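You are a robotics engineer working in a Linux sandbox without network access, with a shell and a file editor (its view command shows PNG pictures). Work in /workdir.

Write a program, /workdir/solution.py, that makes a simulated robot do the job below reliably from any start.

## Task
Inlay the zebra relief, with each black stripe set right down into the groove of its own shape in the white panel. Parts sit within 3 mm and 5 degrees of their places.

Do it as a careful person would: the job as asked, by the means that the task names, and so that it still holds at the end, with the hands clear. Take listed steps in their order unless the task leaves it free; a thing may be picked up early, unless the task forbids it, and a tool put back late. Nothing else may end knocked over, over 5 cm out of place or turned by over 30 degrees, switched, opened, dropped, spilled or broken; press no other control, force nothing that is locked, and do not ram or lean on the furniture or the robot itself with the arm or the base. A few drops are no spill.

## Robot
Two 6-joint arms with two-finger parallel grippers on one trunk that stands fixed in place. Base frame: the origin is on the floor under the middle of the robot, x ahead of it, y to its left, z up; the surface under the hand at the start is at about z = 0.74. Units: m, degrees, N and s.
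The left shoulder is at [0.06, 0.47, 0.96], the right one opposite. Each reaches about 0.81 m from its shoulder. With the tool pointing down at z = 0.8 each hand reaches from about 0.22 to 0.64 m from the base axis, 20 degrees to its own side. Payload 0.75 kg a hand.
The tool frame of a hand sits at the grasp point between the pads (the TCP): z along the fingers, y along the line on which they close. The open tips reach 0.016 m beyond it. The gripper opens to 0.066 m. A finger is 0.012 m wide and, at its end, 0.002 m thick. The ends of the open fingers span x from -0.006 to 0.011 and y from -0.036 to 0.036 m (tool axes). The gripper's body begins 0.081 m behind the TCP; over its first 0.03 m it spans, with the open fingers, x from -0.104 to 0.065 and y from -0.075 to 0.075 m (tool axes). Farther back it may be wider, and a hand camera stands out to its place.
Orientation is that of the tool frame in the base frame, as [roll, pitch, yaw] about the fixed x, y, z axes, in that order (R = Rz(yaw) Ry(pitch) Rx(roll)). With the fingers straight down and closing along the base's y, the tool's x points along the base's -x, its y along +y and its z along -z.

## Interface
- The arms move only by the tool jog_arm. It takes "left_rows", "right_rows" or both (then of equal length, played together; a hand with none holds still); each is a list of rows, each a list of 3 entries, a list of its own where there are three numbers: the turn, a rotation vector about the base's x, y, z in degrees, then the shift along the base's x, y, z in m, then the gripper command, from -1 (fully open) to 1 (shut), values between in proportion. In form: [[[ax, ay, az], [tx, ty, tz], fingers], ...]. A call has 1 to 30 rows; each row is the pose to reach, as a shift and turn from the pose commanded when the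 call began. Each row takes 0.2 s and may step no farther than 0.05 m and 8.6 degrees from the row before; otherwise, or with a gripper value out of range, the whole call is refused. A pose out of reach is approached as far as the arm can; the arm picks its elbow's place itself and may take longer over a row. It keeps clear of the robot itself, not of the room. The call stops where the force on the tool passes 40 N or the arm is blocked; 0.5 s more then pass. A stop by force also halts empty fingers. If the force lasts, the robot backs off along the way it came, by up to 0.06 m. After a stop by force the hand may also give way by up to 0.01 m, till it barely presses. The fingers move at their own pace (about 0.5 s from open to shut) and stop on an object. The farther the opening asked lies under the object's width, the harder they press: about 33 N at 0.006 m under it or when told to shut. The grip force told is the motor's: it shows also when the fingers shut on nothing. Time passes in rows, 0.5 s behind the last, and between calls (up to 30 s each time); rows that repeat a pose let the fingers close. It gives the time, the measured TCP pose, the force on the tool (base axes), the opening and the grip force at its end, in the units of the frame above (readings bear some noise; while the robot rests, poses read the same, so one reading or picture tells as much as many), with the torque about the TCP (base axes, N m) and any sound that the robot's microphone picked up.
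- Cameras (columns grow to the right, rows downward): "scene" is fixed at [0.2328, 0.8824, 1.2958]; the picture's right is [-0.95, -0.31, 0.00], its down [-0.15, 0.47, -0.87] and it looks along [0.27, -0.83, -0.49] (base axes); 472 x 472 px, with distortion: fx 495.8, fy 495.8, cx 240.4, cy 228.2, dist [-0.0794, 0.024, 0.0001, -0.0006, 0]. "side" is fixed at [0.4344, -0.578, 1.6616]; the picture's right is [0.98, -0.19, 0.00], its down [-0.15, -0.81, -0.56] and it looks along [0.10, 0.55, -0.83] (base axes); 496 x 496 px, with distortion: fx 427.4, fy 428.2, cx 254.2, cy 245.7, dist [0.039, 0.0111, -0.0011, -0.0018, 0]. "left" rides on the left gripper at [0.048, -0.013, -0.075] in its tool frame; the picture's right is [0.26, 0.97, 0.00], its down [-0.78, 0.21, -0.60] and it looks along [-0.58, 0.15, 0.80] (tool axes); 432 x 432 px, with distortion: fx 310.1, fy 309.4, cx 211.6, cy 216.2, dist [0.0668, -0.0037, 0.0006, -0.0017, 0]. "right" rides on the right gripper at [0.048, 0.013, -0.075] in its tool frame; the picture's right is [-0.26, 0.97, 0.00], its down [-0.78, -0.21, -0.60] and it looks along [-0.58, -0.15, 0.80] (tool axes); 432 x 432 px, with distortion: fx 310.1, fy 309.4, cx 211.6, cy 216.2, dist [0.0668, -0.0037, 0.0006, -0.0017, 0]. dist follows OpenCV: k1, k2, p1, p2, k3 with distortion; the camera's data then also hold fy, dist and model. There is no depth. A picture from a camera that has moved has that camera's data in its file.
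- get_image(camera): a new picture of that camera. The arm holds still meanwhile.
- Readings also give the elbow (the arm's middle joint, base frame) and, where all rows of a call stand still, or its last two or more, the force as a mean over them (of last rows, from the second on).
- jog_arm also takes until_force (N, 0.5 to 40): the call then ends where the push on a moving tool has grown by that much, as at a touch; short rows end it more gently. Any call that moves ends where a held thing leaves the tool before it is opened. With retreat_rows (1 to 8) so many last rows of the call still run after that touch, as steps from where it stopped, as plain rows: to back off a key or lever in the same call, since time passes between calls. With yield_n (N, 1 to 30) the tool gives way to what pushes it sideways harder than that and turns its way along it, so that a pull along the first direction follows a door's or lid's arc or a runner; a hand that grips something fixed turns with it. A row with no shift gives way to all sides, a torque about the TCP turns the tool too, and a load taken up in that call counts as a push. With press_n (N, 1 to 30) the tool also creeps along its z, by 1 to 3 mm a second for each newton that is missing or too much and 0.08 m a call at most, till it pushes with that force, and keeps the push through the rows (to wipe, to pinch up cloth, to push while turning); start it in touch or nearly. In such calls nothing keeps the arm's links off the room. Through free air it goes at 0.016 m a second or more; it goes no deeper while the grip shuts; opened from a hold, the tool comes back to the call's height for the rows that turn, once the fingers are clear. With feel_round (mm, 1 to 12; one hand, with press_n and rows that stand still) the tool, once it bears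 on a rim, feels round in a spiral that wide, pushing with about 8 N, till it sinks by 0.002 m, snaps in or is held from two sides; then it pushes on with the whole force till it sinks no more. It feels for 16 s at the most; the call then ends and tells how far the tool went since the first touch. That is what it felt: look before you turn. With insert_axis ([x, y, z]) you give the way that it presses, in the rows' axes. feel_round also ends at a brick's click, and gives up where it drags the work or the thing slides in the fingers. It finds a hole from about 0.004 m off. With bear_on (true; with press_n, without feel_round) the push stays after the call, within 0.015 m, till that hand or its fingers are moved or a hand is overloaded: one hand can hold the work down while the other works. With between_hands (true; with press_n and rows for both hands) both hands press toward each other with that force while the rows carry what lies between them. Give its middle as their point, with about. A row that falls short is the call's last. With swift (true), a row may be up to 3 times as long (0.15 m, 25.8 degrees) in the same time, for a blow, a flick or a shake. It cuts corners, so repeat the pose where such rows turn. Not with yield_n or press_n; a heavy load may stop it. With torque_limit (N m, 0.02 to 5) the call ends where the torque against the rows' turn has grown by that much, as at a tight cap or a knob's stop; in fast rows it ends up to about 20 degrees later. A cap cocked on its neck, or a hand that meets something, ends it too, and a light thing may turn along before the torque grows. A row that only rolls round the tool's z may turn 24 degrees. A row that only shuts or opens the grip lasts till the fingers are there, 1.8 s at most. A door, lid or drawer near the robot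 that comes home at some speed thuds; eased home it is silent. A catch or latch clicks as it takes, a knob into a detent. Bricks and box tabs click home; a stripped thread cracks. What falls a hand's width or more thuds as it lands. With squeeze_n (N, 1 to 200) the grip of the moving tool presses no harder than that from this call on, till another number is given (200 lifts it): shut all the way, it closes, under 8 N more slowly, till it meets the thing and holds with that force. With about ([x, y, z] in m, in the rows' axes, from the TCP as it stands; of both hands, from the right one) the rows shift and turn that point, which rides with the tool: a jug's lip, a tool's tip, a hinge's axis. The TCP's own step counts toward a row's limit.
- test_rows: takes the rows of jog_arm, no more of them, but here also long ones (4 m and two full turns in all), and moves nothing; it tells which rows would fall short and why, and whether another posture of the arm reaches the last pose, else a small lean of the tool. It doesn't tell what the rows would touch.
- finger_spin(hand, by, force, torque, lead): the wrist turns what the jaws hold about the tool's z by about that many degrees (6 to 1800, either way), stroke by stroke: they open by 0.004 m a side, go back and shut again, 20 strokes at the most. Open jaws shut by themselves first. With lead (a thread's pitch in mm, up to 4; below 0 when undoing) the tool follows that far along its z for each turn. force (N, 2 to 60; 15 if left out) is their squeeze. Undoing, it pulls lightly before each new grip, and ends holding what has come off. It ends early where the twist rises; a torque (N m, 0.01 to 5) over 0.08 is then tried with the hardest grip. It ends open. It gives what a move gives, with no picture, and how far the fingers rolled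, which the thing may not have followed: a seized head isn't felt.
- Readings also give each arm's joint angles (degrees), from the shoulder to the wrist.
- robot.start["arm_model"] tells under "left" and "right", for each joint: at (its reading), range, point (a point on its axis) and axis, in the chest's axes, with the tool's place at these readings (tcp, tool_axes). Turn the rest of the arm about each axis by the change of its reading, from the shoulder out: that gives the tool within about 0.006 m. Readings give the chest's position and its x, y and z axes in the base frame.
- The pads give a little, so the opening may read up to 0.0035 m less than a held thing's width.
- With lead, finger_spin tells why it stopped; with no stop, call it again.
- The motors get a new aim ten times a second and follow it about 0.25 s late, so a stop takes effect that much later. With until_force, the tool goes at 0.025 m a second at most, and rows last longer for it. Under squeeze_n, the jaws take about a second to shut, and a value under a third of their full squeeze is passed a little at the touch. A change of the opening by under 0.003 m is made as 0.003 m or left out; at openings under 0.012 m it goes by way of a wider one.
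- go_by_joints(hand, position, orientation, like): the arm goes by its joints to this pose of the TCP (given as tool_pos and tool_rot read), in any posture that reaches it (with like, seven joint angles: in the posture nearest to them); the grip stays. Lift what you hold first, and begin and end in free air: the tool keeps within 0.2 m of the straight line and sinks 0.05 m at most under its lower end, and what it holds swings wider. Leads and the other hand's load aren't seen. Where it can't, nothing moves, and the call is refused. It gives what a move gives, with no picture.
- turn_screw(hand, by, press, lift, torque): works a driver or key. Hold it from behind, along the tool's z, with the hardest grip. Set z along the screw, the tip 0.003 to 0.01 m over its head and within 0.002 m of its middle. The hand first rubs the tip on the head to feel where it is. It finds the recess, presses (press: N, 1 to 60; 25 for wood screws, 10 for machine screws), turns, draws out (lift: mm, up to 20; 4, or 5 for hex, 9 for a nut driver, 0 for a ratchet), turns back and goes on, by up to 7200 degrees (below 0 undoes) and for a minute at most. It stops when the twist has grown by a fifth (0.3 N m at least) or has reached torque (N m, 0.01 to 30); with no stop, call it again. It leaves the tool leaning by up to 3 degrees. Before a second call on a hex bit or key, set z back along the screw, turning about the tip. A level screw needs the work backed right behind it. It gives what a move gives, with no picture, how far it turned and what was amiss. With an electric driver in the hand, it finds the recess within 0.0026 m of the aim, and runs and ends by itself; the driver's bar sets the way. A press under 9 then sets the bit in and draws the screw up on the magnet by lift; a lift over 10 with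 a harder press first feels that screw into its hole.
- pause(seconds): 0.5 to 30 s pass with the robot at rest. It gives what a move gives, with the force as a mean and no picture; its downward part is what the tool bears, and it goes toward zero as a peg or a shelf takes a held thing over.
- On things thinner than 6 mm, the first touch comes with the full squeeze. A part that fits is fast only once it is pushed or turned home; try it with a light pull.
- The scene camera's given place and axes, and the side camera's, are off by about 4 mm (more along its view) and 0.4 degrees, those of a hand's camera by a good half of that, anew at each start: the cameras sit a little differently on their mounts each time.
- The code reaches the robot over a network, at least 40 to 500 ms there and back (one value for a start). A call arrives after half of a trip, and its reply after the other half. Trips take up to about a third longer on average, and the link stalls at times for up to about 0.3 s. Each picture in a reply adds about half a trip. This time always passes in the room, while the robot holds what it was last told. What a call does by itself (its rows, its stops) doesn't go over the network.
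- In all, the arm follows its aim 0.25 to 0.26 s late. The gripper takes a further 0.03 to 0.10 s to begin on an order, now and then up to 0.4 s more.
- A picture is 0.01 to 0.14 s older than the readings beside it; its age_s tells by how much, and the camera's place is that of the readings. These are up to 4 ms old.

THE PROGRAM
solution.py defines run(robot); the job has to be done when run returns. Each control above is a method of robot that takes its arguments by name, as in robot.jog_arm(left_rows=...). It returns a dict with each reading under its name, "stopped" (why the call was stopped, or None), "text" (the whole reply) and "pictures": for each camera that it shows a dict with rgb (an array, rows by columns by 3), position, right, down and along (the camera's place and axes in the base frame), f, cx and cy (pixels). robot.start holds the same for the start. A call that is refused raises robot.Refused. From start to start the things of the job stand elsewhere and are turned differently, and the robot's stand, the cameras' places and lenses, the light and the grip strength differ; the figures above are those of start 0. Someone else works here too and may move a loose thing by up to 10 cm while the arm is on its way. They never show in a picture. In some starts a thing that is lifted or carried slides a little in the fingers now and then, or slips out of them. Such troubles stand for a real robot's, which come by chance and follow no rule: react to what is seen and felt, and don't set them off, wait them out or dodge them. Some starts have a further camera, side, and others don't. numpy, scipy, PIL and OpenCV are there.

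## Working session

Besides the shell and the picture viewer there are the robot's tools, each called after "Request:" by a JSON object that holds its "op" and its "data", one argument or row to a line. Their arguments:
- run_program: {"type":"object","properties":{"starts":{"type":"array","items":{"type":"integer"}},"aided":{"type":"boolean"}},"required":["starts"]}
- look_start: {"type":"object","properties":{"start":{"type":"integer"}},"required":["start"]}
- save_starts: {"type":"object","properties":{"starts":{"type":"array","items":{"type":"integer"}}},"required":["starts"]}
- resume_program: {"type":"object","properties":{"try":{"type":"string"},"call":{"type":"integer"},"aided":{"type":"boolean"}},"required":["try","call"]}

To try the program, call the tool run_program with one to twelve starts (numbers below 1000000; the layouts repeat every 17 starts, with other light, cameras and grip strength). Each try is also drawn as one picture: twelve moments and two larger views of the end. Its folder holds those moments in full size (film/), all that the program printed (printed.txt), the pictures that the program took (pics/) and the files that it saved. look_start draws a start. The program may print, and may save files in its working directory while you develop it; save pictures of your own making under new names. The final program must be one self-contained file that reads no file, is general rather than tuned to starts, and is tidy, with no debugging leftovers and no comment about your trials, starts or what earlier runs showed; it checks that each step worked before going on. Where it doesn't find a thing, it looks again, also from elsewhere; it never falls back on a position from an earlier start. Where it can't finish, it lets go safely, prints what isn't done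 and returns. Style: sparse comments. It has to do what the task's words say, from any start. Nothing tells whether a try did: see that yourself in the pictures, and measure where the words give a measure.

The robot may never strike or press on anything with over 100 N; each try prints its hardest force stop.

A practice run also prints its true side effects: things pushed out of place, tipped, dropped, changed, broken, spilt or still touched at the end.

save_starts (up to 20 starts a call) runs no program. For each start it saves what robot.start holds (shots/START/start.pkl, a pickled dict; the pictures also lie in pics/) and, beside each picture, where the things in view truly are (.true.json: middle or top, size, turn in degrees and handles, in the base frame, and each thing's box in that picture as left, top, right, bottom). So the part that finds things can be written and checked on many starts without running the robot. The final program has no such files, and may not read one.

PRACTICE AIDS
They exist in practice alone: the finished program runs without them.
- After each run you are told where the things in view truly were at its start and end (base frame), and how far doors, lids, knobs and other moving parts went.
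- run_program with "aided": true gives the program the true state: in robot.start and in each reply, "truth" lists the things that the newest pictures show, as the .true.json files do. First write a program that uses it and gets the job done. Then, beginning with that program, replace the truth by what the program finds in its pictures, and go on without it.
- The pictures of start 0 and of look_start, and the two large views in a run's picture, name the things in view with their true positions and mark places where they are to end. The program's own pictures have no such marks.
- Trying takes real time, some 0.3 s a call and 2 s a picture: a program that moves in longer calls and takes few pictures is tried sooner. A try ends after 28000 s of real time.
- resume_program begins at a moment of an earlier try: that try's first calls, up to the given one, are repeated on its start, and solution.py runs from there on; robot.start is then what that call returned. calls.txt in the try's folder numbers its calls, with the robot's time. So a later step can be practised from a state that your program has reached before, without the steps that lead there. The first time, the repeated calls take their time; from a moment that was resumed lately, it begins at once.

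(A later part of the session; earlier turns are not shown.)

Request:
{"op": "run_program", "data": {
  "starts": [3],
  "aided": true
}}

```text
start 3: the program ran to its end; ended at 200 s after 144 calls; force stops 0; side effects: none; picture: runs/010_start3/film.png
truly, at the start (base frame, m): zebra stripe middle [0.533, 0.255, 0.749], turned -103.0 degrees; zebra stripe middle [0.436, 0.297, 0.749], turned 17.0 degrees; zebra stripe middle [0.523, -0.242, 0.749], turned -8.0 degrees; zebra stripe middle [0.536, 0.354, 0.749], turned -42.0 degrees; zebra stripe middle [0.313, -0.197, 0.749], turned 92.0 degrees; zebra stripe middle [0.426, -0.344, 0.749], turned 86.0 degrees; zebra stripe middle [0.595, -0.197, 0.749], turned -68.0 degrees; zebra stripe middle [0.379, 0.322, 0.749], turned 74.0 degrees; zebra stripe middle [0.29, 0.286, 0.749], turned 77.0 degrees; zebra stripe middle [0.394, 0.441, 0.749], turned 86.0 degrees; zebra stripe middle [0.436, -0.191, 0.749], turned -82.0 degrees; zebra stripe middle [0.685, -0.163, 0.749], turned 24.0 degrees; zebra stripe middle [0.377, -0.196, 0.749], turned 85.0 degrees; grooved panel middle [0.492, 0.055, 0.751], turned -90.0 degrees; zebra leaflet middle [0.727, 0.117, 0.873], turned -90.0 degrees
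truly, at the end (base frame, m): zebra stripe middle [0.561, 0.178, 0.766], turned -91.0 degrees; zebra stripe middle [0.54, 0.159, 0.766], turned -91.0 degrees; zebra stripe middle [0.523, -0.242, 0.749], turned -8.0 degrees; zebra stripe middle [0.536, 0.354, 0.749], turned -42.0 degrees; zebra stripe middle [0.313, -0.197, 0.749], turned 92.0 degrees; zebra stripe middle [0.426, -0.344, 0.749], turned 86.0 degrees; zebra stripe middle [0.595, -0.197, 0.749], turned -68.0 degrees; zebra stripe middle [0.468, 0.159, 0.769], turned -87.0 degrees; zebra stripe middle [0.29, 0.286, 0.749], turned 77.0 degrees; zebra stripe middle [0.438, 0.143, 0.766], turned -90.0 degrees; zebra stripe middle [0.436, -0.191, 0.749], turned -82.0 degrees; zebra stripe middle [0.685, -0.163, 0.749], turned 24.0 degrees; zebra stripe middle [0.377, -0.196, 0.749], turned 85.0 degrees; grooved panel middle [0.492, 0.055, 0.751], turned -90.0 degrees; flower heart middle [0.312, -0.505, 0.747], turned -90.0 degrees; zebra leaflet middle [0.727, 0.117, 0.873], turned -90.0 degrees
3333335 [-0.1  -0.02 -0.89 -0.48  0.75  0.05] [0.99 1.   1.2  0.34 0.37 0.5 ]
 panel 164 1.0 [ 0.06  0.03 -0.01 -0.26  0.25 -0.12]
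  try [-0.41 -0.26  0.23  0.92 -1.98  7.69] [-0.26 -0.43  0.04  1.76 -1.2   3.67] [-7.7, 5.2, 13.4]
  try [-0.29 -0.33  0.13  2.53 -1.44  9.48] [-0.37 -0.45 -0.26  1.65 -0.54  3.87] [-1.6, 2.2, 9.9]
  try [-0.38 -0.36  0.33  1.36 -1.77  9.28] [-0.38 -0.36  0.04  0.24 -1.05  3.68] [0.2, -0.2, 12.0]
  try [-0.24 -0.52 -0.06  1.9  -0.9   9.56] [-0.44 -0.17  0.24  0.77 -1.    3.51] [-1.2, -0.4, 11.8]
  try [-0.07 -0.38  0.03  1.34 -0.34  8.97] [-0.13 -0.5   0.04  1.49 -1.24  3.56] [2.3, -1.0, 12.6]
  try [-0.05 -0.06  0.03  0.62 -0.55  7.31] [-0.19 -0.31  0.04  1.81 -1.18  3.88] [-0.1, -0.6, 12.2]
  opened [-0.26 -0.43  0.04  1.76 -1.09 -0.33]
9 hover 88 0.8979591836734694 [-0.02  0.03 -0.54  0.01  0.35 -0.  ]
9 low 172 0.8865979381443299 [-0.04  0.09 -0.17 -0.03 -0.14 -0.11]
 at [-0.09 -0.06 -0.21  0.11 -0.27 -0.24]
 closed [-0.06  0.03 -0.11 -0.59 -0.17 -1.03] 0.0128 32.3
 in hand 21 0.7 [-0.02 -0.04 -0.64 -0.67 -0.24  0.04] [0.96 0.89 0.93 0.29 0.7  0.49]
 panel 109 0.9819819819819819 [-0.14  0.05  0.07 -0.17  0.28 -0.21]
  try [ 0.04 -0.11  0.02  0.21 -1.24  5.84] [-0.45 -0.06  0.43  0.61 -1.16  1.78] [5.4, -6.1, 12.7]
  try [ 0.01 -0.31 -0.18  1.26  0.54  7.83] [-0.04 -0.    0.13 -0.54  0.92 -1.23] [2.1, 0.2, 7.6]
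  opened [-0.04  0.1   0.02 -1.09  0.72 -1.22]
1 hover 122 0.9312977099236641 [-0.06 -0.01 -0.09  0.79  0.22  0.51]
1 low 229 0.8609022556390977 [-0.11  0.04  0.18  0.06  0.03  0.32]
 at [-0.14 -0.08  0.05  0.59 -0.03  0.19]
 closed [-0.14 -0.18  0.05  0.79 -0.02 -0.22] 0.0124 33.2
 in hand 47 0.7833333333333333 [ 0.43 -0.19  0.61 -0.01 -0.51 -0.04] [0.84 0.54 0.46 0.21 0.28 0.47]
 panel 138 0.9928057553956835 [ 0.08  0.13 -0.08  0.8  -0.15 -0.35]
  try [-0.18 -0.26 -0.44  1.59 -1.55  8.03] [-0.06 -0.29  0.37  0.96 -0.19 -0.25] [5.0, -3.7, 6.2]
  opened [-0.22 -0.14  0.47  0.18 -0.86 -0.77]
0 hover 73 0.9012345679012346 [-0.   -0.01  0.49  0.5   0.2  -0.01]
0 low 136 0.85 [-0.    0.01 -0.16 -0.17  0.04 -0.19]
 at [-0.15 -0.29  0.11  0.87 -0.28  0.51]
 closed [-0.15 -0.29  0.11  0.97 -0.38  0.21] 0.0137 33.0
 in hand 26 0.8125 [ 0.14 -0.2  -0.35  0.47 -0.14 -0.02] [0.84 0.87 1.02 0.2  0.3  0.49]
 panel 82 0.9879518072289156 [-0.01  0.28 -0.02  0.8  -0.23 -0.19]
  try [-0.2  -0.58  0.25  1.41 -0.78  5.67] [-0.07  0.14  0.25  0.41  0.06 -1.59] [-26.3, 16.1, 3.8]
  opened [ 0.11  0.36  0.25  0.22  0.63 -2.44]
no grasp 8
```

```bash
cd /workdir; cat $(ls -d runs/* | tail -1)/printed.txt | head -120
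```

```text
0.1468275303950818 [-0.17  0.07  0.08  0.48  1.25  2.28 -0.02  0.03  0.01  4.92  0.86  1.64 -0.02  0.14 -0.02 -1.03  1.51  1.87]
7 hover 60 0.7792207792207793 [ 0.01 -0.   -0.15  0.05  0.11  0.12]
7 low 113 0.7483443708609272 [ 0.02  0.02  0.1   0.03 -0.19  0.29]
 at [ 0.18  0.53 -0.23 -1.18  1.59 -1.29]
 closed [ 0.18  0.43 -0.23 -0.48  1.39 -1.1 ] 0.0128 32.7
 in hand 13 0.43333333333333335 [-0.1  -0.02 -0.89 -0.48  0.75  0.05] [0.99 1.   1.2  0.34 0.37 0.5 ]
 panel 164 1.0 [ 0.06  0.03 -0.01 -0.26  0.25 -0.12]
  try [-0.41 -0.26  0.23  0.92 -1.98  7.69] [-0.26 -0.43  0.04  1.76 -1.2   3.67] [-7.7, 5.2, 13.4]
  try [-0.29 -0.33  0.13  2.53 -1.44  9.48] [-0.37 -0.45 -0.26  1.65 -0.54  3.87] [-1.6, 2.2, 9.9]
  try [-0.38 -0.36  0.33  1.36 -1.77  9.28] [-0.38 -0.36  0.04  0.24 -1.05  3.68] [0.2, -0.2, 12.0]
  try [-0.24 -0.52 -0.06  1.9  -0.9   9.56] [-0.44 -0.17  0.24  0.77 -1.    3.51] [-1.2, -0.4, 11.8]
  try [-0.07 -0.38  0.03  1.34 -0.34  8.97] [-0.13 -0.5   0.04  1.49 -1.24  3.56] [2.3, -1.0, 12.6]
  try [-0.05 -0.06  0.03  0.62 -0.55  7.31] [-0.19 -0.31  0.04  1.81 -1.18  3.88] [-0.1, -0.6, 12.2]
  opened [-0.26 -0.43  0.04  1.76 -1.09 -0.33]
9 hover 88 0.8979591836734694 [-0.02  0.03 -0.54  0.01  0.35 -0.  ]
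9 low 172 0.8865979381443299 [-0.04  0.09 -0.17 -0.03 -0.14 -0.11]
 at [-0.09 -0.06 -0.21  0.11 -0.27 -0.24]
 closed [-0.06  0.03 -0.11 -0.59 -0.17 -1.03] 0.0128 32.3
 in hand 21 0.7 [-0.02 -0.04 -0.64 -0.67 -0.24  0.04] [0.96 0.89 0.93 0.29 0.7  0.49]
 panel 109 0.9819819819819819 [-0.14  0.05  0.07 -0.17  0.28 -0.21]
  try [ 0.04 -0.11  0.02  0.21 -1.24  5.84] [-0.45 -0.06  0.43  0.61 -1.16  1.78] [5.4, -6.1, 12.7]
  try [ 0.01 -0.31 -0.18  1.26  0.54  7.83] [-0.04 -0.    0.13 -0.54  0.92 -1.23] [2.1, 0.2, 7.6]
  opened [-0.04  0.1   0.02 -1.09  0.72 -1.22]
1 hover 122 0.9312977099236641 [-0.06 -0.01 -0.09  0.79  0.22  0.51]
1 low 229 0.8609022556390977 [-0.11  0.04  0.18  0.06  0.03  0.32]
 at [-0.14 -0.08  0.05  0.59 -0.03  0.19]
 closed [-0.14 -0.18  0.05  0.79 -0.02 -0.22] 0.0124 33.2
 in hand 47 0.7833333333333333 [ 0.43 -0.19  0.61 -0.01 -0.51 -0.04] [0.84 0.54 0.46 0.21 0.28 0.47]
 panel 138 0.9928057553956835 [ 0.08  0.13 -0.08  0.8  -0.15 -0.35]
  try [-0.18 -0.26 -0.44  1.59 -1.55  8.03] [-0.06 -0.29  0.37  0.96 -0.19 -0.25] [5.0, -3.7, 6.2]
  opened [-0.22 -0.14  0.47  0.18 -0.86 -0.77]
0 hover 73 0.9012345679012346 [-0.   -0.01  0.49  0.5   0.2  -0.01]
0 low 136 0.85 [-0.    0.01 -0.16 -0.17  0.04 -0.19]
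 at [-0.15 -0.29  0.11  0.87 -0.28  0.51]
 closed [-0.15 -0.29  0.11  0.97 -0.38  0.21] 0.0137 33.0
 in hand 26 0.8125 [ 0.14 -0.2  -0.35  0.47 -0.14 -0.02] [0.84 0.87 1.02 0.2  0.3  0.49]
 panel 82 0.9879518072289156 [-0.01  0.28 -0.02  0.8  -0.23 -0.19]
  try [-0.2  -0.58  0.25  1.41 -0.78  5.67] [-0.07  0.14  0.25  0.41  0.06 -1.59] [-26.3, 16.1, 3.8]
  opened [ 0.11  0.36  0.25  0.22  0.63 -2.44]
no grasp 8
```

```bash
cd /workdir && ls && wc -l src/*.py && cat src/a_geom.py src/b_kit.py
```

```text
build.py
dev
pics
runs
shots
solution.py
src
start0
view
   71 src/a_geom.py
  141 src/b_kit.py
  149 src/c_vision.py
   66 src/d_kin.py
  103 src/e_arm.py
   30 src/kin_tmp.py
  560 total
import cv2
import numpy as np
from scipy import ndimage, optimize
from scipy.spatial import cKDTree
from scipy.spatial.transform import Rotation

MM = 0.001
DEG = np.pi / 180
UP = np.array([0.0, 0.0, 1.0])
TABLE = 0.74


# ---------------------------------------------------------------- geometry

def frame(R=np.eye(3), p=(0, 0, 0)):
    R, p = np.asarray(R, float), np.asarray(p, float)
    T = np.zeros(np.broadcast_shapes(R.shape[:-2], p.shape[:-1]) + (4, 4))
    T[..., :3, :3], T[..., :3, 3], T[..., 3, 3] = R, p, 1
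    return T


def shift(x=0.0, y=0.0, z=0.0):
    return frame(p=(x, y, z))


def turn(axis, angle):
    """Rotation (or rotations) about x, y or z, given as 0, 1 or 2."""
    angle = np.asarray(angle, float)
    T = np.zeros(angle.shape + (4, 4)) + np.eye(4)
    i, j = (axis + 1) % 3, (axis + 2) % 3
    T[..., i, i] = T[..., j, j] = np.cos(angle)
    T[..., j, i], T[..., i, j] = np.sin(angle), -np.sin(angle)
    return T


def flat(x, y, yaw, z):
    return shift(x, y, z) @ turn(2, yaw)


def inverse(T):
    R = np.swapaxes(T[..., :3, :3], -1, -2)
    return frame(R, -(R @ T[..., :3, 3:])[..., 0])


def apply(T, points):
    return points @ np.swapaxes(T[..., :3, :3], -1, -2) + T[..., None, :3, 3]


def twist(v):
    return frame(Rotation.from_rotvec(v[:3]).as_matrix(), v[3:])


def untwist(T):
    return np.r_[Rotation.from_matrix(T[:3, :3]).as_rotvec(), T[:3, 3]]


def heading(T):
    return np.arctan2(T[1, 0], T[0, 0])


def norm(v):
    return np.linalg.norm(v, axis=-1)


def unit(v):
    return v / (norm(v)[..., None] + 1e-12)


def downward(position, yaw, lean=0.0, tilt=0.0):
    """Tool pointing down, its camera behind it as seen along yaw; lean swings the tips forward, tilt sideways."""
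    return frame(p=position) @ turn(2, yaw) @ turn(0, tilt) @ turn(1, np.pi - np.asarray(lean))


# ---------------------------------------------------------------- the kit

# Centre lines of the grooves (x, y in mm from the middle of the panel's top), wide end first.
CENTRE_LINES = [
    [87.51, 126.09, 77.79, 121.58, 67.25, 120.33, 56.16, 123.91, 47.67, 127.65],
    [87.22, 91.75, 74.36, 87.66, 62.42, 85.15, 49.75, 85.80, 37.45, 88.76, 26.26, 94.33, 17.75, 103.58, 12.06,
     114.86, 6.83, 126.45],
    [87.09, 55.90, 75.09, 52.89, 63.06, 50.48, 50.81, 50.44, 38.48, 52.80, 26.49, 53.99, 14.81, 50.83, 3.70,
     45.55],
    [87.02, 21.04, 74.44, 18.52, 62.95, 16.20, 51.92, 13.58, 40.67, 10.94, 29.42, 6.97, 20.00, -0.01, 13.01,
     -9.42, 8.28, -20.18, 6.65, -31.55, 6.24, -43.89],
    [60.10, -125.38, 55.14, -113.73, 50.08, -101.93, 46.38, -89.64, 43.70, -77.14, 42.27, -64.29, 43.49, -51.68,
     48.08, -39.74, 55.45, -29.24, 65.51, -21.60, 77.03, -17.64, 90.04, -14.24],
    [89.35, -55.45, 80.85, -64.01, 78.68, -75.69, 81.41, -87.51, 86.42, -98.56, 93.57, -108.56],
    [22.00, -125.41, 17.95, -116.54, 13.78, -105.34, 11.27, -93.85, 9.67, -83.91],
    [-28.23, 124.42, -24.41, 115.26, -21.10, 104.59, -20.71, 93.46, -21.74, 83.92],
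    [-15.80, -125.34, -20.97, -112.86, -24.96, -100.94, -27.10, -88.19, -27.90, -75.03, -28.05, -62.43, -27.99,
     -50.34, -27.90, -38.16, -27.33, -25.58, -25.81, -12.87, -22.66, -0.66, -18.26, 12.14],
    [-63.89, 124.61, -57.48, 112.16, -53.74, 99.52, -54.82, 85.54, -55.07, 72.63, -49.57, 60.42, -42.07, 49.37],
    [-58.97, 15.12, -61.55, 3.43, -63.00, -8.16, -62.05, -19.95, -60.40, -31.42, -60.28, -43.06, -62.32, -54.49,
     -65.18, -66.01],
    [-58.48, -125.63, -64.79, -114.04, -74.71, -105.82, -86.31, -99.75, -92.50, -88.37, -95.84, -75.82],
    [-91.44, 87.11, -89.57, 73.59, -89.03, 61.49, -90.59, 48.98, -92.82, 36.89, -94.25, 24.71, -94.95, 12.56,
     -95.40, 0.41, -95.84, -12.02],
]
PANEL_HALF = np.array([0.115, 0.150])
PANEL_TOP = TABLE + 0.022


def ribs(index):
    """Middles, cross directions and half widths of the sections along a groove, its rounded ends included."""
    line = np.reshape(CENTRE_LINES[index], (-1, 2)) * MM
    along = unit(np.gradient(line, axis=0))
    middle = np.vstack([line[0] - np.outer([5.68, 3.64], along[0]) * MM, line,
                        line[-1] + np.outer([3.01, 4.73], along[-1]) * MM])
    across = np.pad(along, ((2, 2), (0, 0)), "edge")[:, ::-1] * [-1, 1]
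    return middle, across, np.r_[3.87, 7.04, np.linspace(8.75, 5.68, len(line)), 4.51, 2.42] * MM


def along_ring(corners, step):
    """Points along a counter-clockwise polygon, with their outward normals."""
    points, normals = [], []
    for a, b in zip(corners, np.roll(corners, -1, 0)):
        n = max(1, round(norm(b - a) / step))
        points.append(a + np.outer((np.arange(n) + 0.5) / n, b - a))
        normals.append(np.tile(unit(b - a)[::-1] * [1, -1], (n, 1)))
    return np.vstack(points), np.vstack(normals)


def lifted(points, z=0.0):
    return np.c_[points, np.full(len(points), z)]


def groove(index):
    middle, across, half = ribs(index)
    return np.vstack([middle - half[:, None] * across, (middle + half[:, None] * across)[::-1]])


GROOVES = [groove(i) for i in range(len(CENTRE_LINES))]
BORDER = PANEL_HALF * [[1, 1], [-1, 1], [-1, -1], [1, -1]]


class Panel:
    """The edges of the panel's white top; their normals point to the white."""
    channel = 2

    def __init__(self):
        rings = [along_ring(g, 2.5 * MM) for g in GROOVES] + [along_ring(BORDER[::-1], 4 * MM)]
        self.points, self.normals = (lifted(np.vstack(part)) for part in zip(*rings))

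    def outline(self, view, pose):
        return self.points, np.cross(UP, self.normals), self.normals


SHAPE = dict(wide=7.6, narrow=4.6, height=18.0, height2=18.0, dome=6.0, dome2=4.0, cham=0.01, chamz=1.0, p1=.866, p2=.5, z1=.5, z2=.866,
             d0=4.7, d1=3.0, d2=2.4, d3=3.8, w0=.42, w1=.8, w2=.8, w3=.42, h0=13., h1=16.5, h2=16.5, h3=13.)


class Stripe:
    """A stripe in the panel's axes, its underside at z = 0; its outline is its silhouette in a view."""
    channel = 1

    def __init__(self, index, s=SHAPE):
        line = np.reshape(CENTRE_LINES[index], (-1, 2)) * MM
        along = unit(np.gradient(line, axis=0))
        middle = np.vstack([line[0] - np.outer([s['d0'], s['d1']], along[0]) * MM, line,
                            line[-1] + np.outer([s['d2'], s['d3']], along[-1]) * MM])
        across = np.pad(along, ((2, 2), (0, 0)), "edge")[:, ::-1] * [-1, 1]
        half = np.r_[s['w0'] * s['wide'], s['w1'] * s['wide'], np.linspace(s['wide'], s['narrow'], len(line)), s['w2'] * s['narrow'], s['w3'] * s['narrow']] * MM
        top = np.r_[s['h0'], s['h1'], np.linspace(s['height'], s['height2'], len(line)), s['h2'], s['h3']] * MM
        dome = np.pad(np.linspace(s['dome'], s['dome2'], len(line)), 2, "edge") * MM
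        ys = np.c_[half - s['cham'] * MM, half, half, half * s['p1'], half * s['p2']]
        zs = np.c_[0 * top, 0 * top + s['chamz'] * MM, top - dome, top - dome * (1 - s['z1']), top - dome * (1 - s['z2'])]
        ys, zs = np.c_[ys, 0 * top, -ys[:, ::-1]], np.c_[zs, top, zs[:, ::-1]]
        self.centre = np.r_[np.average(line, 0, half[2:-2]), 0]
        self.sections = np.dstack([middle[:, None] + ys[..., None] * across[:, None], zs]) - self.centre
        self.trace()

    def trace(self):
        v, w = self.sections, np.roll(self.sections, -1, 1)
        faces = unit(np.cross(v[1:] - w[:-1], v[:-1] - w[1:]))
        ends = [np.broadcast_to(unit(v[i].mean(0) * [1, 1, 0] - v[j].mean(0) * [1, 1, 0]), v[:1].shape)
                for i, j in ((0, 1), (-1, -2))]
        ringed = np.vstack([ends[0], faces, ends[1]])
        groups = [(v[:-1], v[1:], faces, np.roll(faces, 1, 1)), (v, w, ringed[1:], ringed[:-1])]
        a, b, left, right = (np.vstack([part.reshape(-1, 3) for part in parts]) for parts in zip(*groups))
        count = np.ceil(norm(b - a) / (2.5 * MM)).astype(int)
        edge = np.repeat(np.arange(len(a)), count)
        share = np.concatenate([(np.arange(n) + 0.5) / n for n in count])
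        self.points = a[edge] + share[:, None] * (b - a)[edge]
        self.tangents, self.faces = unit(b - a)[edge], np.stack([left[edge], right[edge]])

    def solids(self, pose):
        placed = apply(pose, self.sections)
        return np.concatenate([placed[:-1], placed[1:]], 1)

    def outline(self, view, pose):
        eye = (inverse(pose) @ view.pose)[:3, 3]
        facing = (self.faces * (eye - self.points)).sum(2) > 0
        rim = facing[0] != facing[1]
        points, tangents, outward = self.points[rim], self.tangents[rim], self.faces[:, rim].sum(0)
        aside = unit(np.cross(tangents, eye - points))
        aside *= np.sign((aside * outward).sum(1))[:, None]
        beside = points + aside * 1.5 * norm(eye - points)[:, None] / view.focal[0]
        clear = ~view.at(view.draw(self.solids(pose)), view.project(apply(pose, beside)))
        return points[clear], tangents[clear], aside[clear]


PANEL = Panel()
STRIPES = [Stripe(i) for i in range(len(GROOVES))]

FINGER = np.array([[7.3, 0, 16], [-2.7, 0, 16], [7.3, 1, 16], [-2.7, 1, 16], [25.5, 0, -48.3], [-12, 0, -55],
                   [22.5, 26.5, -52], [-12, 26.5, -55]]) * MM
KNUCKLE = np.array([[x, y, z] for y in (0, 21)
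                    for x, z in ((25, -48), (30, -53.5), (33, -58), (32, -63), (28, -69), (0, -69), (0, -48))]) * MM


def fingers(opening, parts=(FINGER, KNUCKLE)):
    return [(part + [0, opening / 2, 0]) * [1, side, 1] for side in (1, -1) for part in parts]
```

```bash
cd /workdir && cat src/c_vision.py src/d_kin.py src/e_arm.py
```

```text
# ---------------------------------------------------------------- vision

def sample(image, uv):
    return ndimage.map_coordinates(image, [uv[..., 1], uv[..., 0]], order=1, mode="nearest")


def camera_pose(picture):
    u, _, vt = np.linalg.svd(np.column_stack([picture["right"], picture["down"], picture["along"]]))
    return frame(u @ vt, picture["position"])


class View:
    def __init__(self, picture):
        self.rgb = np.asarray(picture["rgb"], np.float32)
        self.focal = np.array([picture["f"], picture.get("fy", picture["f"])])
        self.centre = np.array([picture["cx"], picture["cy"]])
        self.dist = np.array(picture.get("dist", np.zeros(5)), float)
        self.pose = camera_pose(picture)
        self.hand = np.zeros(self.rgb.shape[:2], bool)

    def pixels(self, local):
        depth = np.maximum(local[..., 2], 2 * MM)
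        x, y = local[..., 0] / depth, local[..., 1] / depth
        r = np.minimum(x * x + y * y, 1.5)
        k1, k2, p1, p2, k3 = self.dist
        gain = 1 + r * (k1 + r * (k2 + r * k3))
        xy = np.clip(x * y, -1, 1)
        uv = np.stack([x * gain + 2 * p1 * xy + p2 * (r + 2 * np.minimum(x * x, r)),
                       y * gain + 2 * p2 * xy + p1 * (r + 2 * np.minimum(y * y, r))], -1)
        return np.clip(uv * self.focal + self.centre, -2e4, 2e4)

    def project(self, points):
        return self.pixels((points - self.pose[:3, 3]) @ self.pose[:3, :3])

    def inside(self, uv, margin=0):
        return ((uv >= margin) & (uv <= np.array(self.hand.shape[::-1]) - 1 - margin)).all(-1)

    def at(self, mask, uv):
        """The mask's values at these pixels; true beyond the picture."""
        ij = np.clip(np.round(uv).astype(int), 0, np.array(mask.shape[::-1]) - 1)
        return mask[ij[..., 1], ij[..., 0]] | ~self.inside(uv, 1)

    def draw(self, solids, grow=0):
        """The pixels covered by convex solids, each given by its corners."""
        mask = np.zeros(self.hand.shape, np.uint8)
        for corners in solids:
            hull = cv2.convexHull(np.round(self.project(corners) * 8).astype(np.int32))
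            cv2.fillConvexPoly(mask, hull, 1, shift=3)
        if grow:
            mask = cv2.dilate(mask, cv2.getStructuringElement(cv2.MORPH_ELLIPSE, (2 * grow + 1, 2 * grow + 1)))
        return mask > 0

    def edges(self, channel, uv, normal, reach):
        """How far along each normal the best step from dark to light lies, and whether there is one."""
        steps = np.arange(-np.ceil(reach) - 2, np.ceil(reach) + 2.1, 0.5)
        line = sample(self.rgb[..., channel], uv[:, None] + steps[:, None] * normal[:, None])
        rise, light = line[:, 4:] - line[:, :-4], line[:, 5:-1]
        peak = rise[:, 1:-1]
        good = (peak >= rise[:, 2:]) & (peak > rise[:, :-2]) & (peak > 4 + 0.15 * light)
        steps = steps[3:-3]
        score = good * peak / (light + 25) * np.exp(-0.5 * (steps / reach) ** 2)
        rows, best = np.arange(len(uv)), score.argmax(1)
        a, b, c = (rise[rows, best + i] for i in range(3))
        return steps[best] + 0.25 * (a - c) / np.minimum(a - 2 * b + c, -1e-6) + EDGE_BIAS, good[rows, best]


EDGE_BIAS = 0.2


class Fit:
    """The pose of a model whose outline lies on the edges in the views.

    `spread` tells how far it may stray from `guess`: turns about and shifts along its own axes.
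    """

    def __init__(self, model, views, guess, spread, reaches, hidden=None, start=None):
        self.pose = guess if start is None else start
        hidden = hidden or [view.hand for view in views]
        prior = np.diag(1 / np.square(spread))
        for reach in reaches:
            parts = [self.measure(model, view, mask, reach) for view, mask in zip(views, hidden)]
            slope, offset, found, width = (np.concatenate(part) for part in zip(*parts))
            strayed, step = untwist(inverse(guess) @ self.pose), np.zeros(6)
            for _ in range(4):
                weight = found / (1 + ((offset - slope @ step) / width) ** 2) ** 2 / (2 * width) ** 2
                self.information = slope.T @ (slope * weight[:, None]) + prior
                step = np.linalg.solve(self.information, slope.T @ (weight * offset) - prior @ strayed)
            self.pose = self.pose @ twist(step)
        self.misses = np.where(found, np.abs(offset - slope @ step), np.inf)
        self.count = int((self.misses < 1).sum())
        self.share = self.count / max(len(found), 1)

    def measure(self, model, view, hidden, reach):
        points, tangents, outward = model.outline(view, self.pose)
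        to_camera = inverse(view.pose) @ self.pose
        local = apply(to_camera, points)
        uv = view.pixels(local)
        slopes = np.stack([view.pixels(local + 1e-5 * axis) - uv for axis in to_camera[:3, :3].T], -1) / 1e-5
        normal = unit(np.einsum("nij,nj->ni", slopes, tangents))[:, ::-1] * [1, -1]
        gradient = np.einsum("ni,nij->nj", normal, slopes)
        facing = np.sign((gradient * outward).sum(1))[:, None]
        normal, gradient = normal * facing, gradient * facing
        usable = view.inside(uv, 3) & ~view.at(hidden, uv + 2.5 * normal) & ~view.at(view.hand, uv)
        points, uv, normal, gradient = points[usable], uv[usable], normal[usable], gradient[usable]
        pixels = np.clip(reach * view.focal[0] / np.median(local[usable, 2]), 2, 30) if usable.any() else 2
        offset, found = view.edges(model.channel, uv, normal, pixels)
        return np.c_[np.cross(points, gradient), gradient], offset, found, np.full(len(uv), pixels / 3)


def spread(tilt, yaw, slide, rise):
    return np.array([tilt * DEG, tilt * DEG, yaw * DEG, slide * MM, slide * MM, rise * MM])


def grid(x, y, z):
    return np.stack(np.broadcast_arrays(x[:, None], y[None], z), -1)


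def relief(image, valid):
    blur = lambda a: cv2.GaussianBlur(a.astype(np.float32), (0, 0), 2.5)
    return (np.clip(image - blur(image * valid) / (blur(valid) + 1e-6), -0.3, 0.3) * valid).astype(np.float32)


def panel_guesses(view, yaws, cell=4 * MM):
    """Likely poses of the panel, by matching its pattern against the picture seen from above."""
    xs, ys = np.arange(0.1, 0.9, cell), np.arange(-0.5, 0.6, cell)
    uv = view.project(grid(xs, ys, PANEL_TOP))
    valid = ~view.at(view.hand, uv)
    seen = relief(np.log(sample(view.rgb[..., 2], uv) + 10), valid)
    half = int(norm(PANEL_HALF) / cell) + 3
    found = []
    for yaw in yaws:
        pattern = np.zeros((2 * half + 1,) * 2, np.uint8)
        for rings, value in (([BORDER], 255), (GROOVES, 0)):
            rings = [(ring @ turn(2, yaw)[:2, :2].T / cell + half)[:, ::-1] * 16 for ring in rings]
            cv2.fillPoly(pattern, [np.round(ring).astype(np.int32) for ring in rings], value, cv2.LINE_AA, 4)
        pattern = relief(pattern / 300, np.ones(pattern.shape))
        match = cv2.filter2D(seen, -1, pattern, borderType=cv2.BORDER_CONSTANT)
        i, j = np.unravel_index(match.argmax(), match.shape)
        found.append((match[i, j], flat(xs[i], ys[j], yaw, PANEL_TOP)))
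    return [pose for _, pose in sorted(found, key=lambda f: -f[0])[:4]]


def track_panel(view, guess, hidden=None, rough=False):
    reaches = np.array([9, 9, 7, 7, 5, 5, 3, 2, 1, 0.6] if rough else [4, 3, 2, 1, 0.6]) * MM
    fit = Fit(PANEL, [view], guess, spread(4, 5, 20, 10), reaches, None if hidden is None else [hidden])
    fit.good = fit.count > 60 and fit.share > 0.55
    return fit


# ---------------------------------------------------------------- arms

UPPER_ARM, FOREARM, HAND, CRANK = 0.3059, 0.300, 0.1997, 11.31 * DEG
SIGN = {"left": -1, "right": 1}
LOWEST = np.array([-170, -95, 33, -170, 10, -171]) * DEG
HIGHEST = np.array([170, 69, 170, 170, 122, 171]) * DEG


def shoulder(side):
    return np.array([0.06, -0.47 * SIGN[side], 0.96])


def forward(side, q):
    s = SIGN[side]
    upper = frame(p=shoulder(side)) @ turn(2, s * q[..., 0]) @ turn(1, q[..., 1] + CRANK) @ shift(z=UPPER_ARM)
    wrist = upper @ turn(1, q[..., 2] - CRANK) @ shift(z=FOREARM)
    return wrist @ turn(2, s * q[..., 3]) @ turn(1, q[..., 4]) @ turn(2, s * q[..., 5]) @ shift(z=HAND)


def joints(side, T):
    """Elbow-up joint angles for a tool pose (or poses); the arm is stretched toward one beyond reach."""
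    s = SIGN[side]
    w = T[..., :3, 3] - HAND * T[..., :3, 2] - shoulder(side)
    d = np.clip(norm(w), 0.01, UPPER_ARM + FOREARM - 1e-9)
    waist = np.arctan2(w[..., 1], w[..., 0])
    slope = np.arctan2(norm(w[..., :2]), w[..., 2])
    upper = slope - np.arccos((UPPER_ARM ** 2 + d * d - FOREARM ** 2) / (2 * UPPER_ARM * d)) - CRANK
    fore = slope + np.arccos((FOREARM ** 2 + d * d - UPPER_ARM ** 2) / (2 * FOREARM * d))
    M = turn(1, -fore) @ turn(2, -waist) @ T
    return np.stack([s * waist, upper, fore - upper, s * np.arctan2(M[..., 1, 2], M[..., 0, 2]),
                     np.arccos(np.clip(M[..., 2, 2], -1, 1)), s * np.arctan2(M[..., 2, 1], -M[..., 2, 0])], -1)


class Calibration:
    """Joint offsets and the true seats of an arm and its camera, learnt from views of the panel."""
    SPREAD = np.r_[np.array([1.5, 1, 1, 3, 3, 3]) * DEG, spread(0.3, 0.3, 12, 6), spread(0.25, 0.25, 2.5, 2.5)]
    NOISE = spread(0.05, 0.05, 0.2, 0.2)

    def __init__(self, side, mount):
        self.side, self.drawn_mount = side, mount
        self.adopt(np.zeros(18))

    def adopt(self, values):
        self.values, self.offsets = values, values[:6]
        self.seat = shift(*shoulder(self.side)) @ twist(values[6:12]) @ shift(*-shoulder(self.side))
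        self.mount = twist(values[12:]) @ self.drawn_mount

    def tool(self, q):
        return self.seat @ forward(self.side, q + self.offsets)

    def joints(self, tool):
        return joints(self.side, inverse(self.seat) @ tool) - self.offsets

    def learn(self, sightings):
        """Fits pairs of read joint angles and true camera poses; returns the worst miss."""
        q, cameras = map(np.array, zip(*sightings))

        def misses(scaled):
            self.adopt(scaled * self.SPREAD)
            error = inverse(self.tool(q)) @ cameras @ inverse(self.mount)
            return np.c_[Rotation.from_matrix(error[:, :3, :3]).as_rotvec(), error[:, :3, 3]]

        best = optimize.least_squares(lambda x: np.r_[(misses(x) / self.NOISE).ravel(), x], self.values / self.SPREAD)
        return norm(misses(best.x)[:, 3:]).max()


class Trouble(Exception):
    """A step didn't work out."""


def sag(q):
    """How far the joints' aims must lie from where they are to rest, against gravity."""
    radius = UPPER_ARM * np.sin(q[..., 1] + CRANK) + FOREARM * np.sin(q[..., 1] + q[..., 2])
    return (radius[..., None] * [0, -2.9, 0, 0, 0, 0] + [0, 0, -0.27, 0, 0, 0]) * DEG


class Arm:
    """Moves to true tool poses, leading each joint by the lag that its friction causes."""
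    LAG = np.array([0.14, 1.1, 0.4, 0.17, 0.25, 0.19]) * DEG

    def __init__(self, robot, side):
        self.robot, self.side = robot, side
        self.read(robot.start)
        mount = inverse(forward(side, self.q)) @ camera_pose(robot.start["pictures"][side])
        self.model = Calibration(side, mount)
        self.aim = self.q + sag(self.q)
        self.grip = -1.0

    def read(self, reply):
        rotation = Rotation.from_euler("xyz", reply[self.side + "_tool_rot"], degrees=True).as_matrix()
        self.q = joints(self.side, frame(rotation, reply[self.side + "_tool_pos"]))
        self.opening = reply[self.side + "_gripper_width"]
        self.reply = reply  #DBG

    @property
    def tool(self):
        return self.model.tool(self.q)

    def reaches(self, tools):
        q = self.model.joints(tools)
        return ((q > LOWEST) & (q < HIGHEST)).all(-1)

    def look(self):
        view = View(self.robot.get_image(camera=self.side)["pictures"][self.side])
        view.q = joints(self.side, view.pose @ inverse(self.model.drawn_mount))
        view.opening = self.opening
        return self.place(view)

    def place(self, view):
        view.tool = self.model.tool(view.q)
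        view.pose = view.tool @ self.model.mount
        view.hand = view.draw([apply(view.tool, part) for part in fingers(view.opening)], 8)
        return view

    def send(self, aims, touching=False):
        """Plays joint aims as rows; tells whether all of them were played."""
        steps = []
        for a, b in zip([self.aim, *aims], aims):
            change = untwist(inverse(forward(self.side, a)) @ forward(self.side, b))
            count = int(max(norm(change[:3]) / (8 * DEG), norm(change[3:]) / (45 * MM))) + 1
            steps += list(np.linspace(a, b, count + 1)[1:])
        for first in range(0, len(steps), 30):
            batch, origin, before = steps[first:first + 30], forward(self.side, self.aim), self.q
            rows = [[Rotation.from_matrix(T[:3, :3] @ origin[:3, :3].T).as_rotvec(degrees=True).tolist(),
                     (T - origin)[:3, 3].tolist(), self.grip] for T in forward(self.side, np.array(batch))]
            reply = self.robot.jog_arm(**{self.side + "_rows": rows})
            self.read(reply)
            rest = self.q + sag(self.q)
            if reply["stopped"] or "short" in reply["text"]:
                print('STOP', reply["stopped"], reply["text"][:300])  #DBG
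                self.aim = rest
                return False
            self.aim = batch[-1]
            if not touching:
                lead = np.clip(self.aim - rest, -self.LAG, self.LAG)
                moved = (self.q - before) * np.sign(lead) > 0.15 * DEG
                self.aim = rest + np.where(moved & (np.abs(lead) > self.LAG / 2), self.LAG * np.sign(lead), lead)
        return True

    def aims_for(self, path):
        lead, aims = np.clip(self.aim - self.q - sag(self.q), -self.LAG, self.LAG), []
        for a, b in zip([self.q, *path], path):
            lead = np.clip(lead + self.LAG * (b - a) / (0.05 * DEG), -self.LAG, self.LAG)
            aims.append(b + sag(b) + lead)
        return aims

    def line(self, target, step):
        """Joint angles that take the wrist straight to a target while the tool's height changes evenly."""
        start, goal = self.tool, self.model.joints(target)
        swing = np.abs(goal - self.q)[3:].sum()
        count = int(max(norm((target - start)[:3, 3]) / step, swing / (7 * DEG))) + 1
        share = np.arange(1, count + 1)[:, None] / count
        tools = self.model.tool(self.q + share * (goal - self.q))
        ends = [T[:3, 3] - HAND * T[:3, 2] for T in (start, target)]
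        tools[:, :2, 3] = (ends[0] + share * (ends[1] - ends[0]) + HAND * tools[:, :3, 2])[:, :2]
        tools[:, 2, 3] = start[2, 3] + share[:, 0] * (target - start)[2, 3]
        path = self.model.joints(tools)
        path[:, 5] = np.clip(np.unwrap(np.r_[self.q[5], path[:, 5]])[1:], -174 * DEG, 174 * DEG)
        return path

    def go(self, target, step=30 * MM, touching=False):
        aims = self.aims_for(self.line(target, step))
        return self.send(aims + aims[-1:], touching)

    def set_opening(self, width):
        self.grip = float(np.clip(1 - width / (33 * MM), -1, 1))
        self.send([self.aim], touching=True)
```

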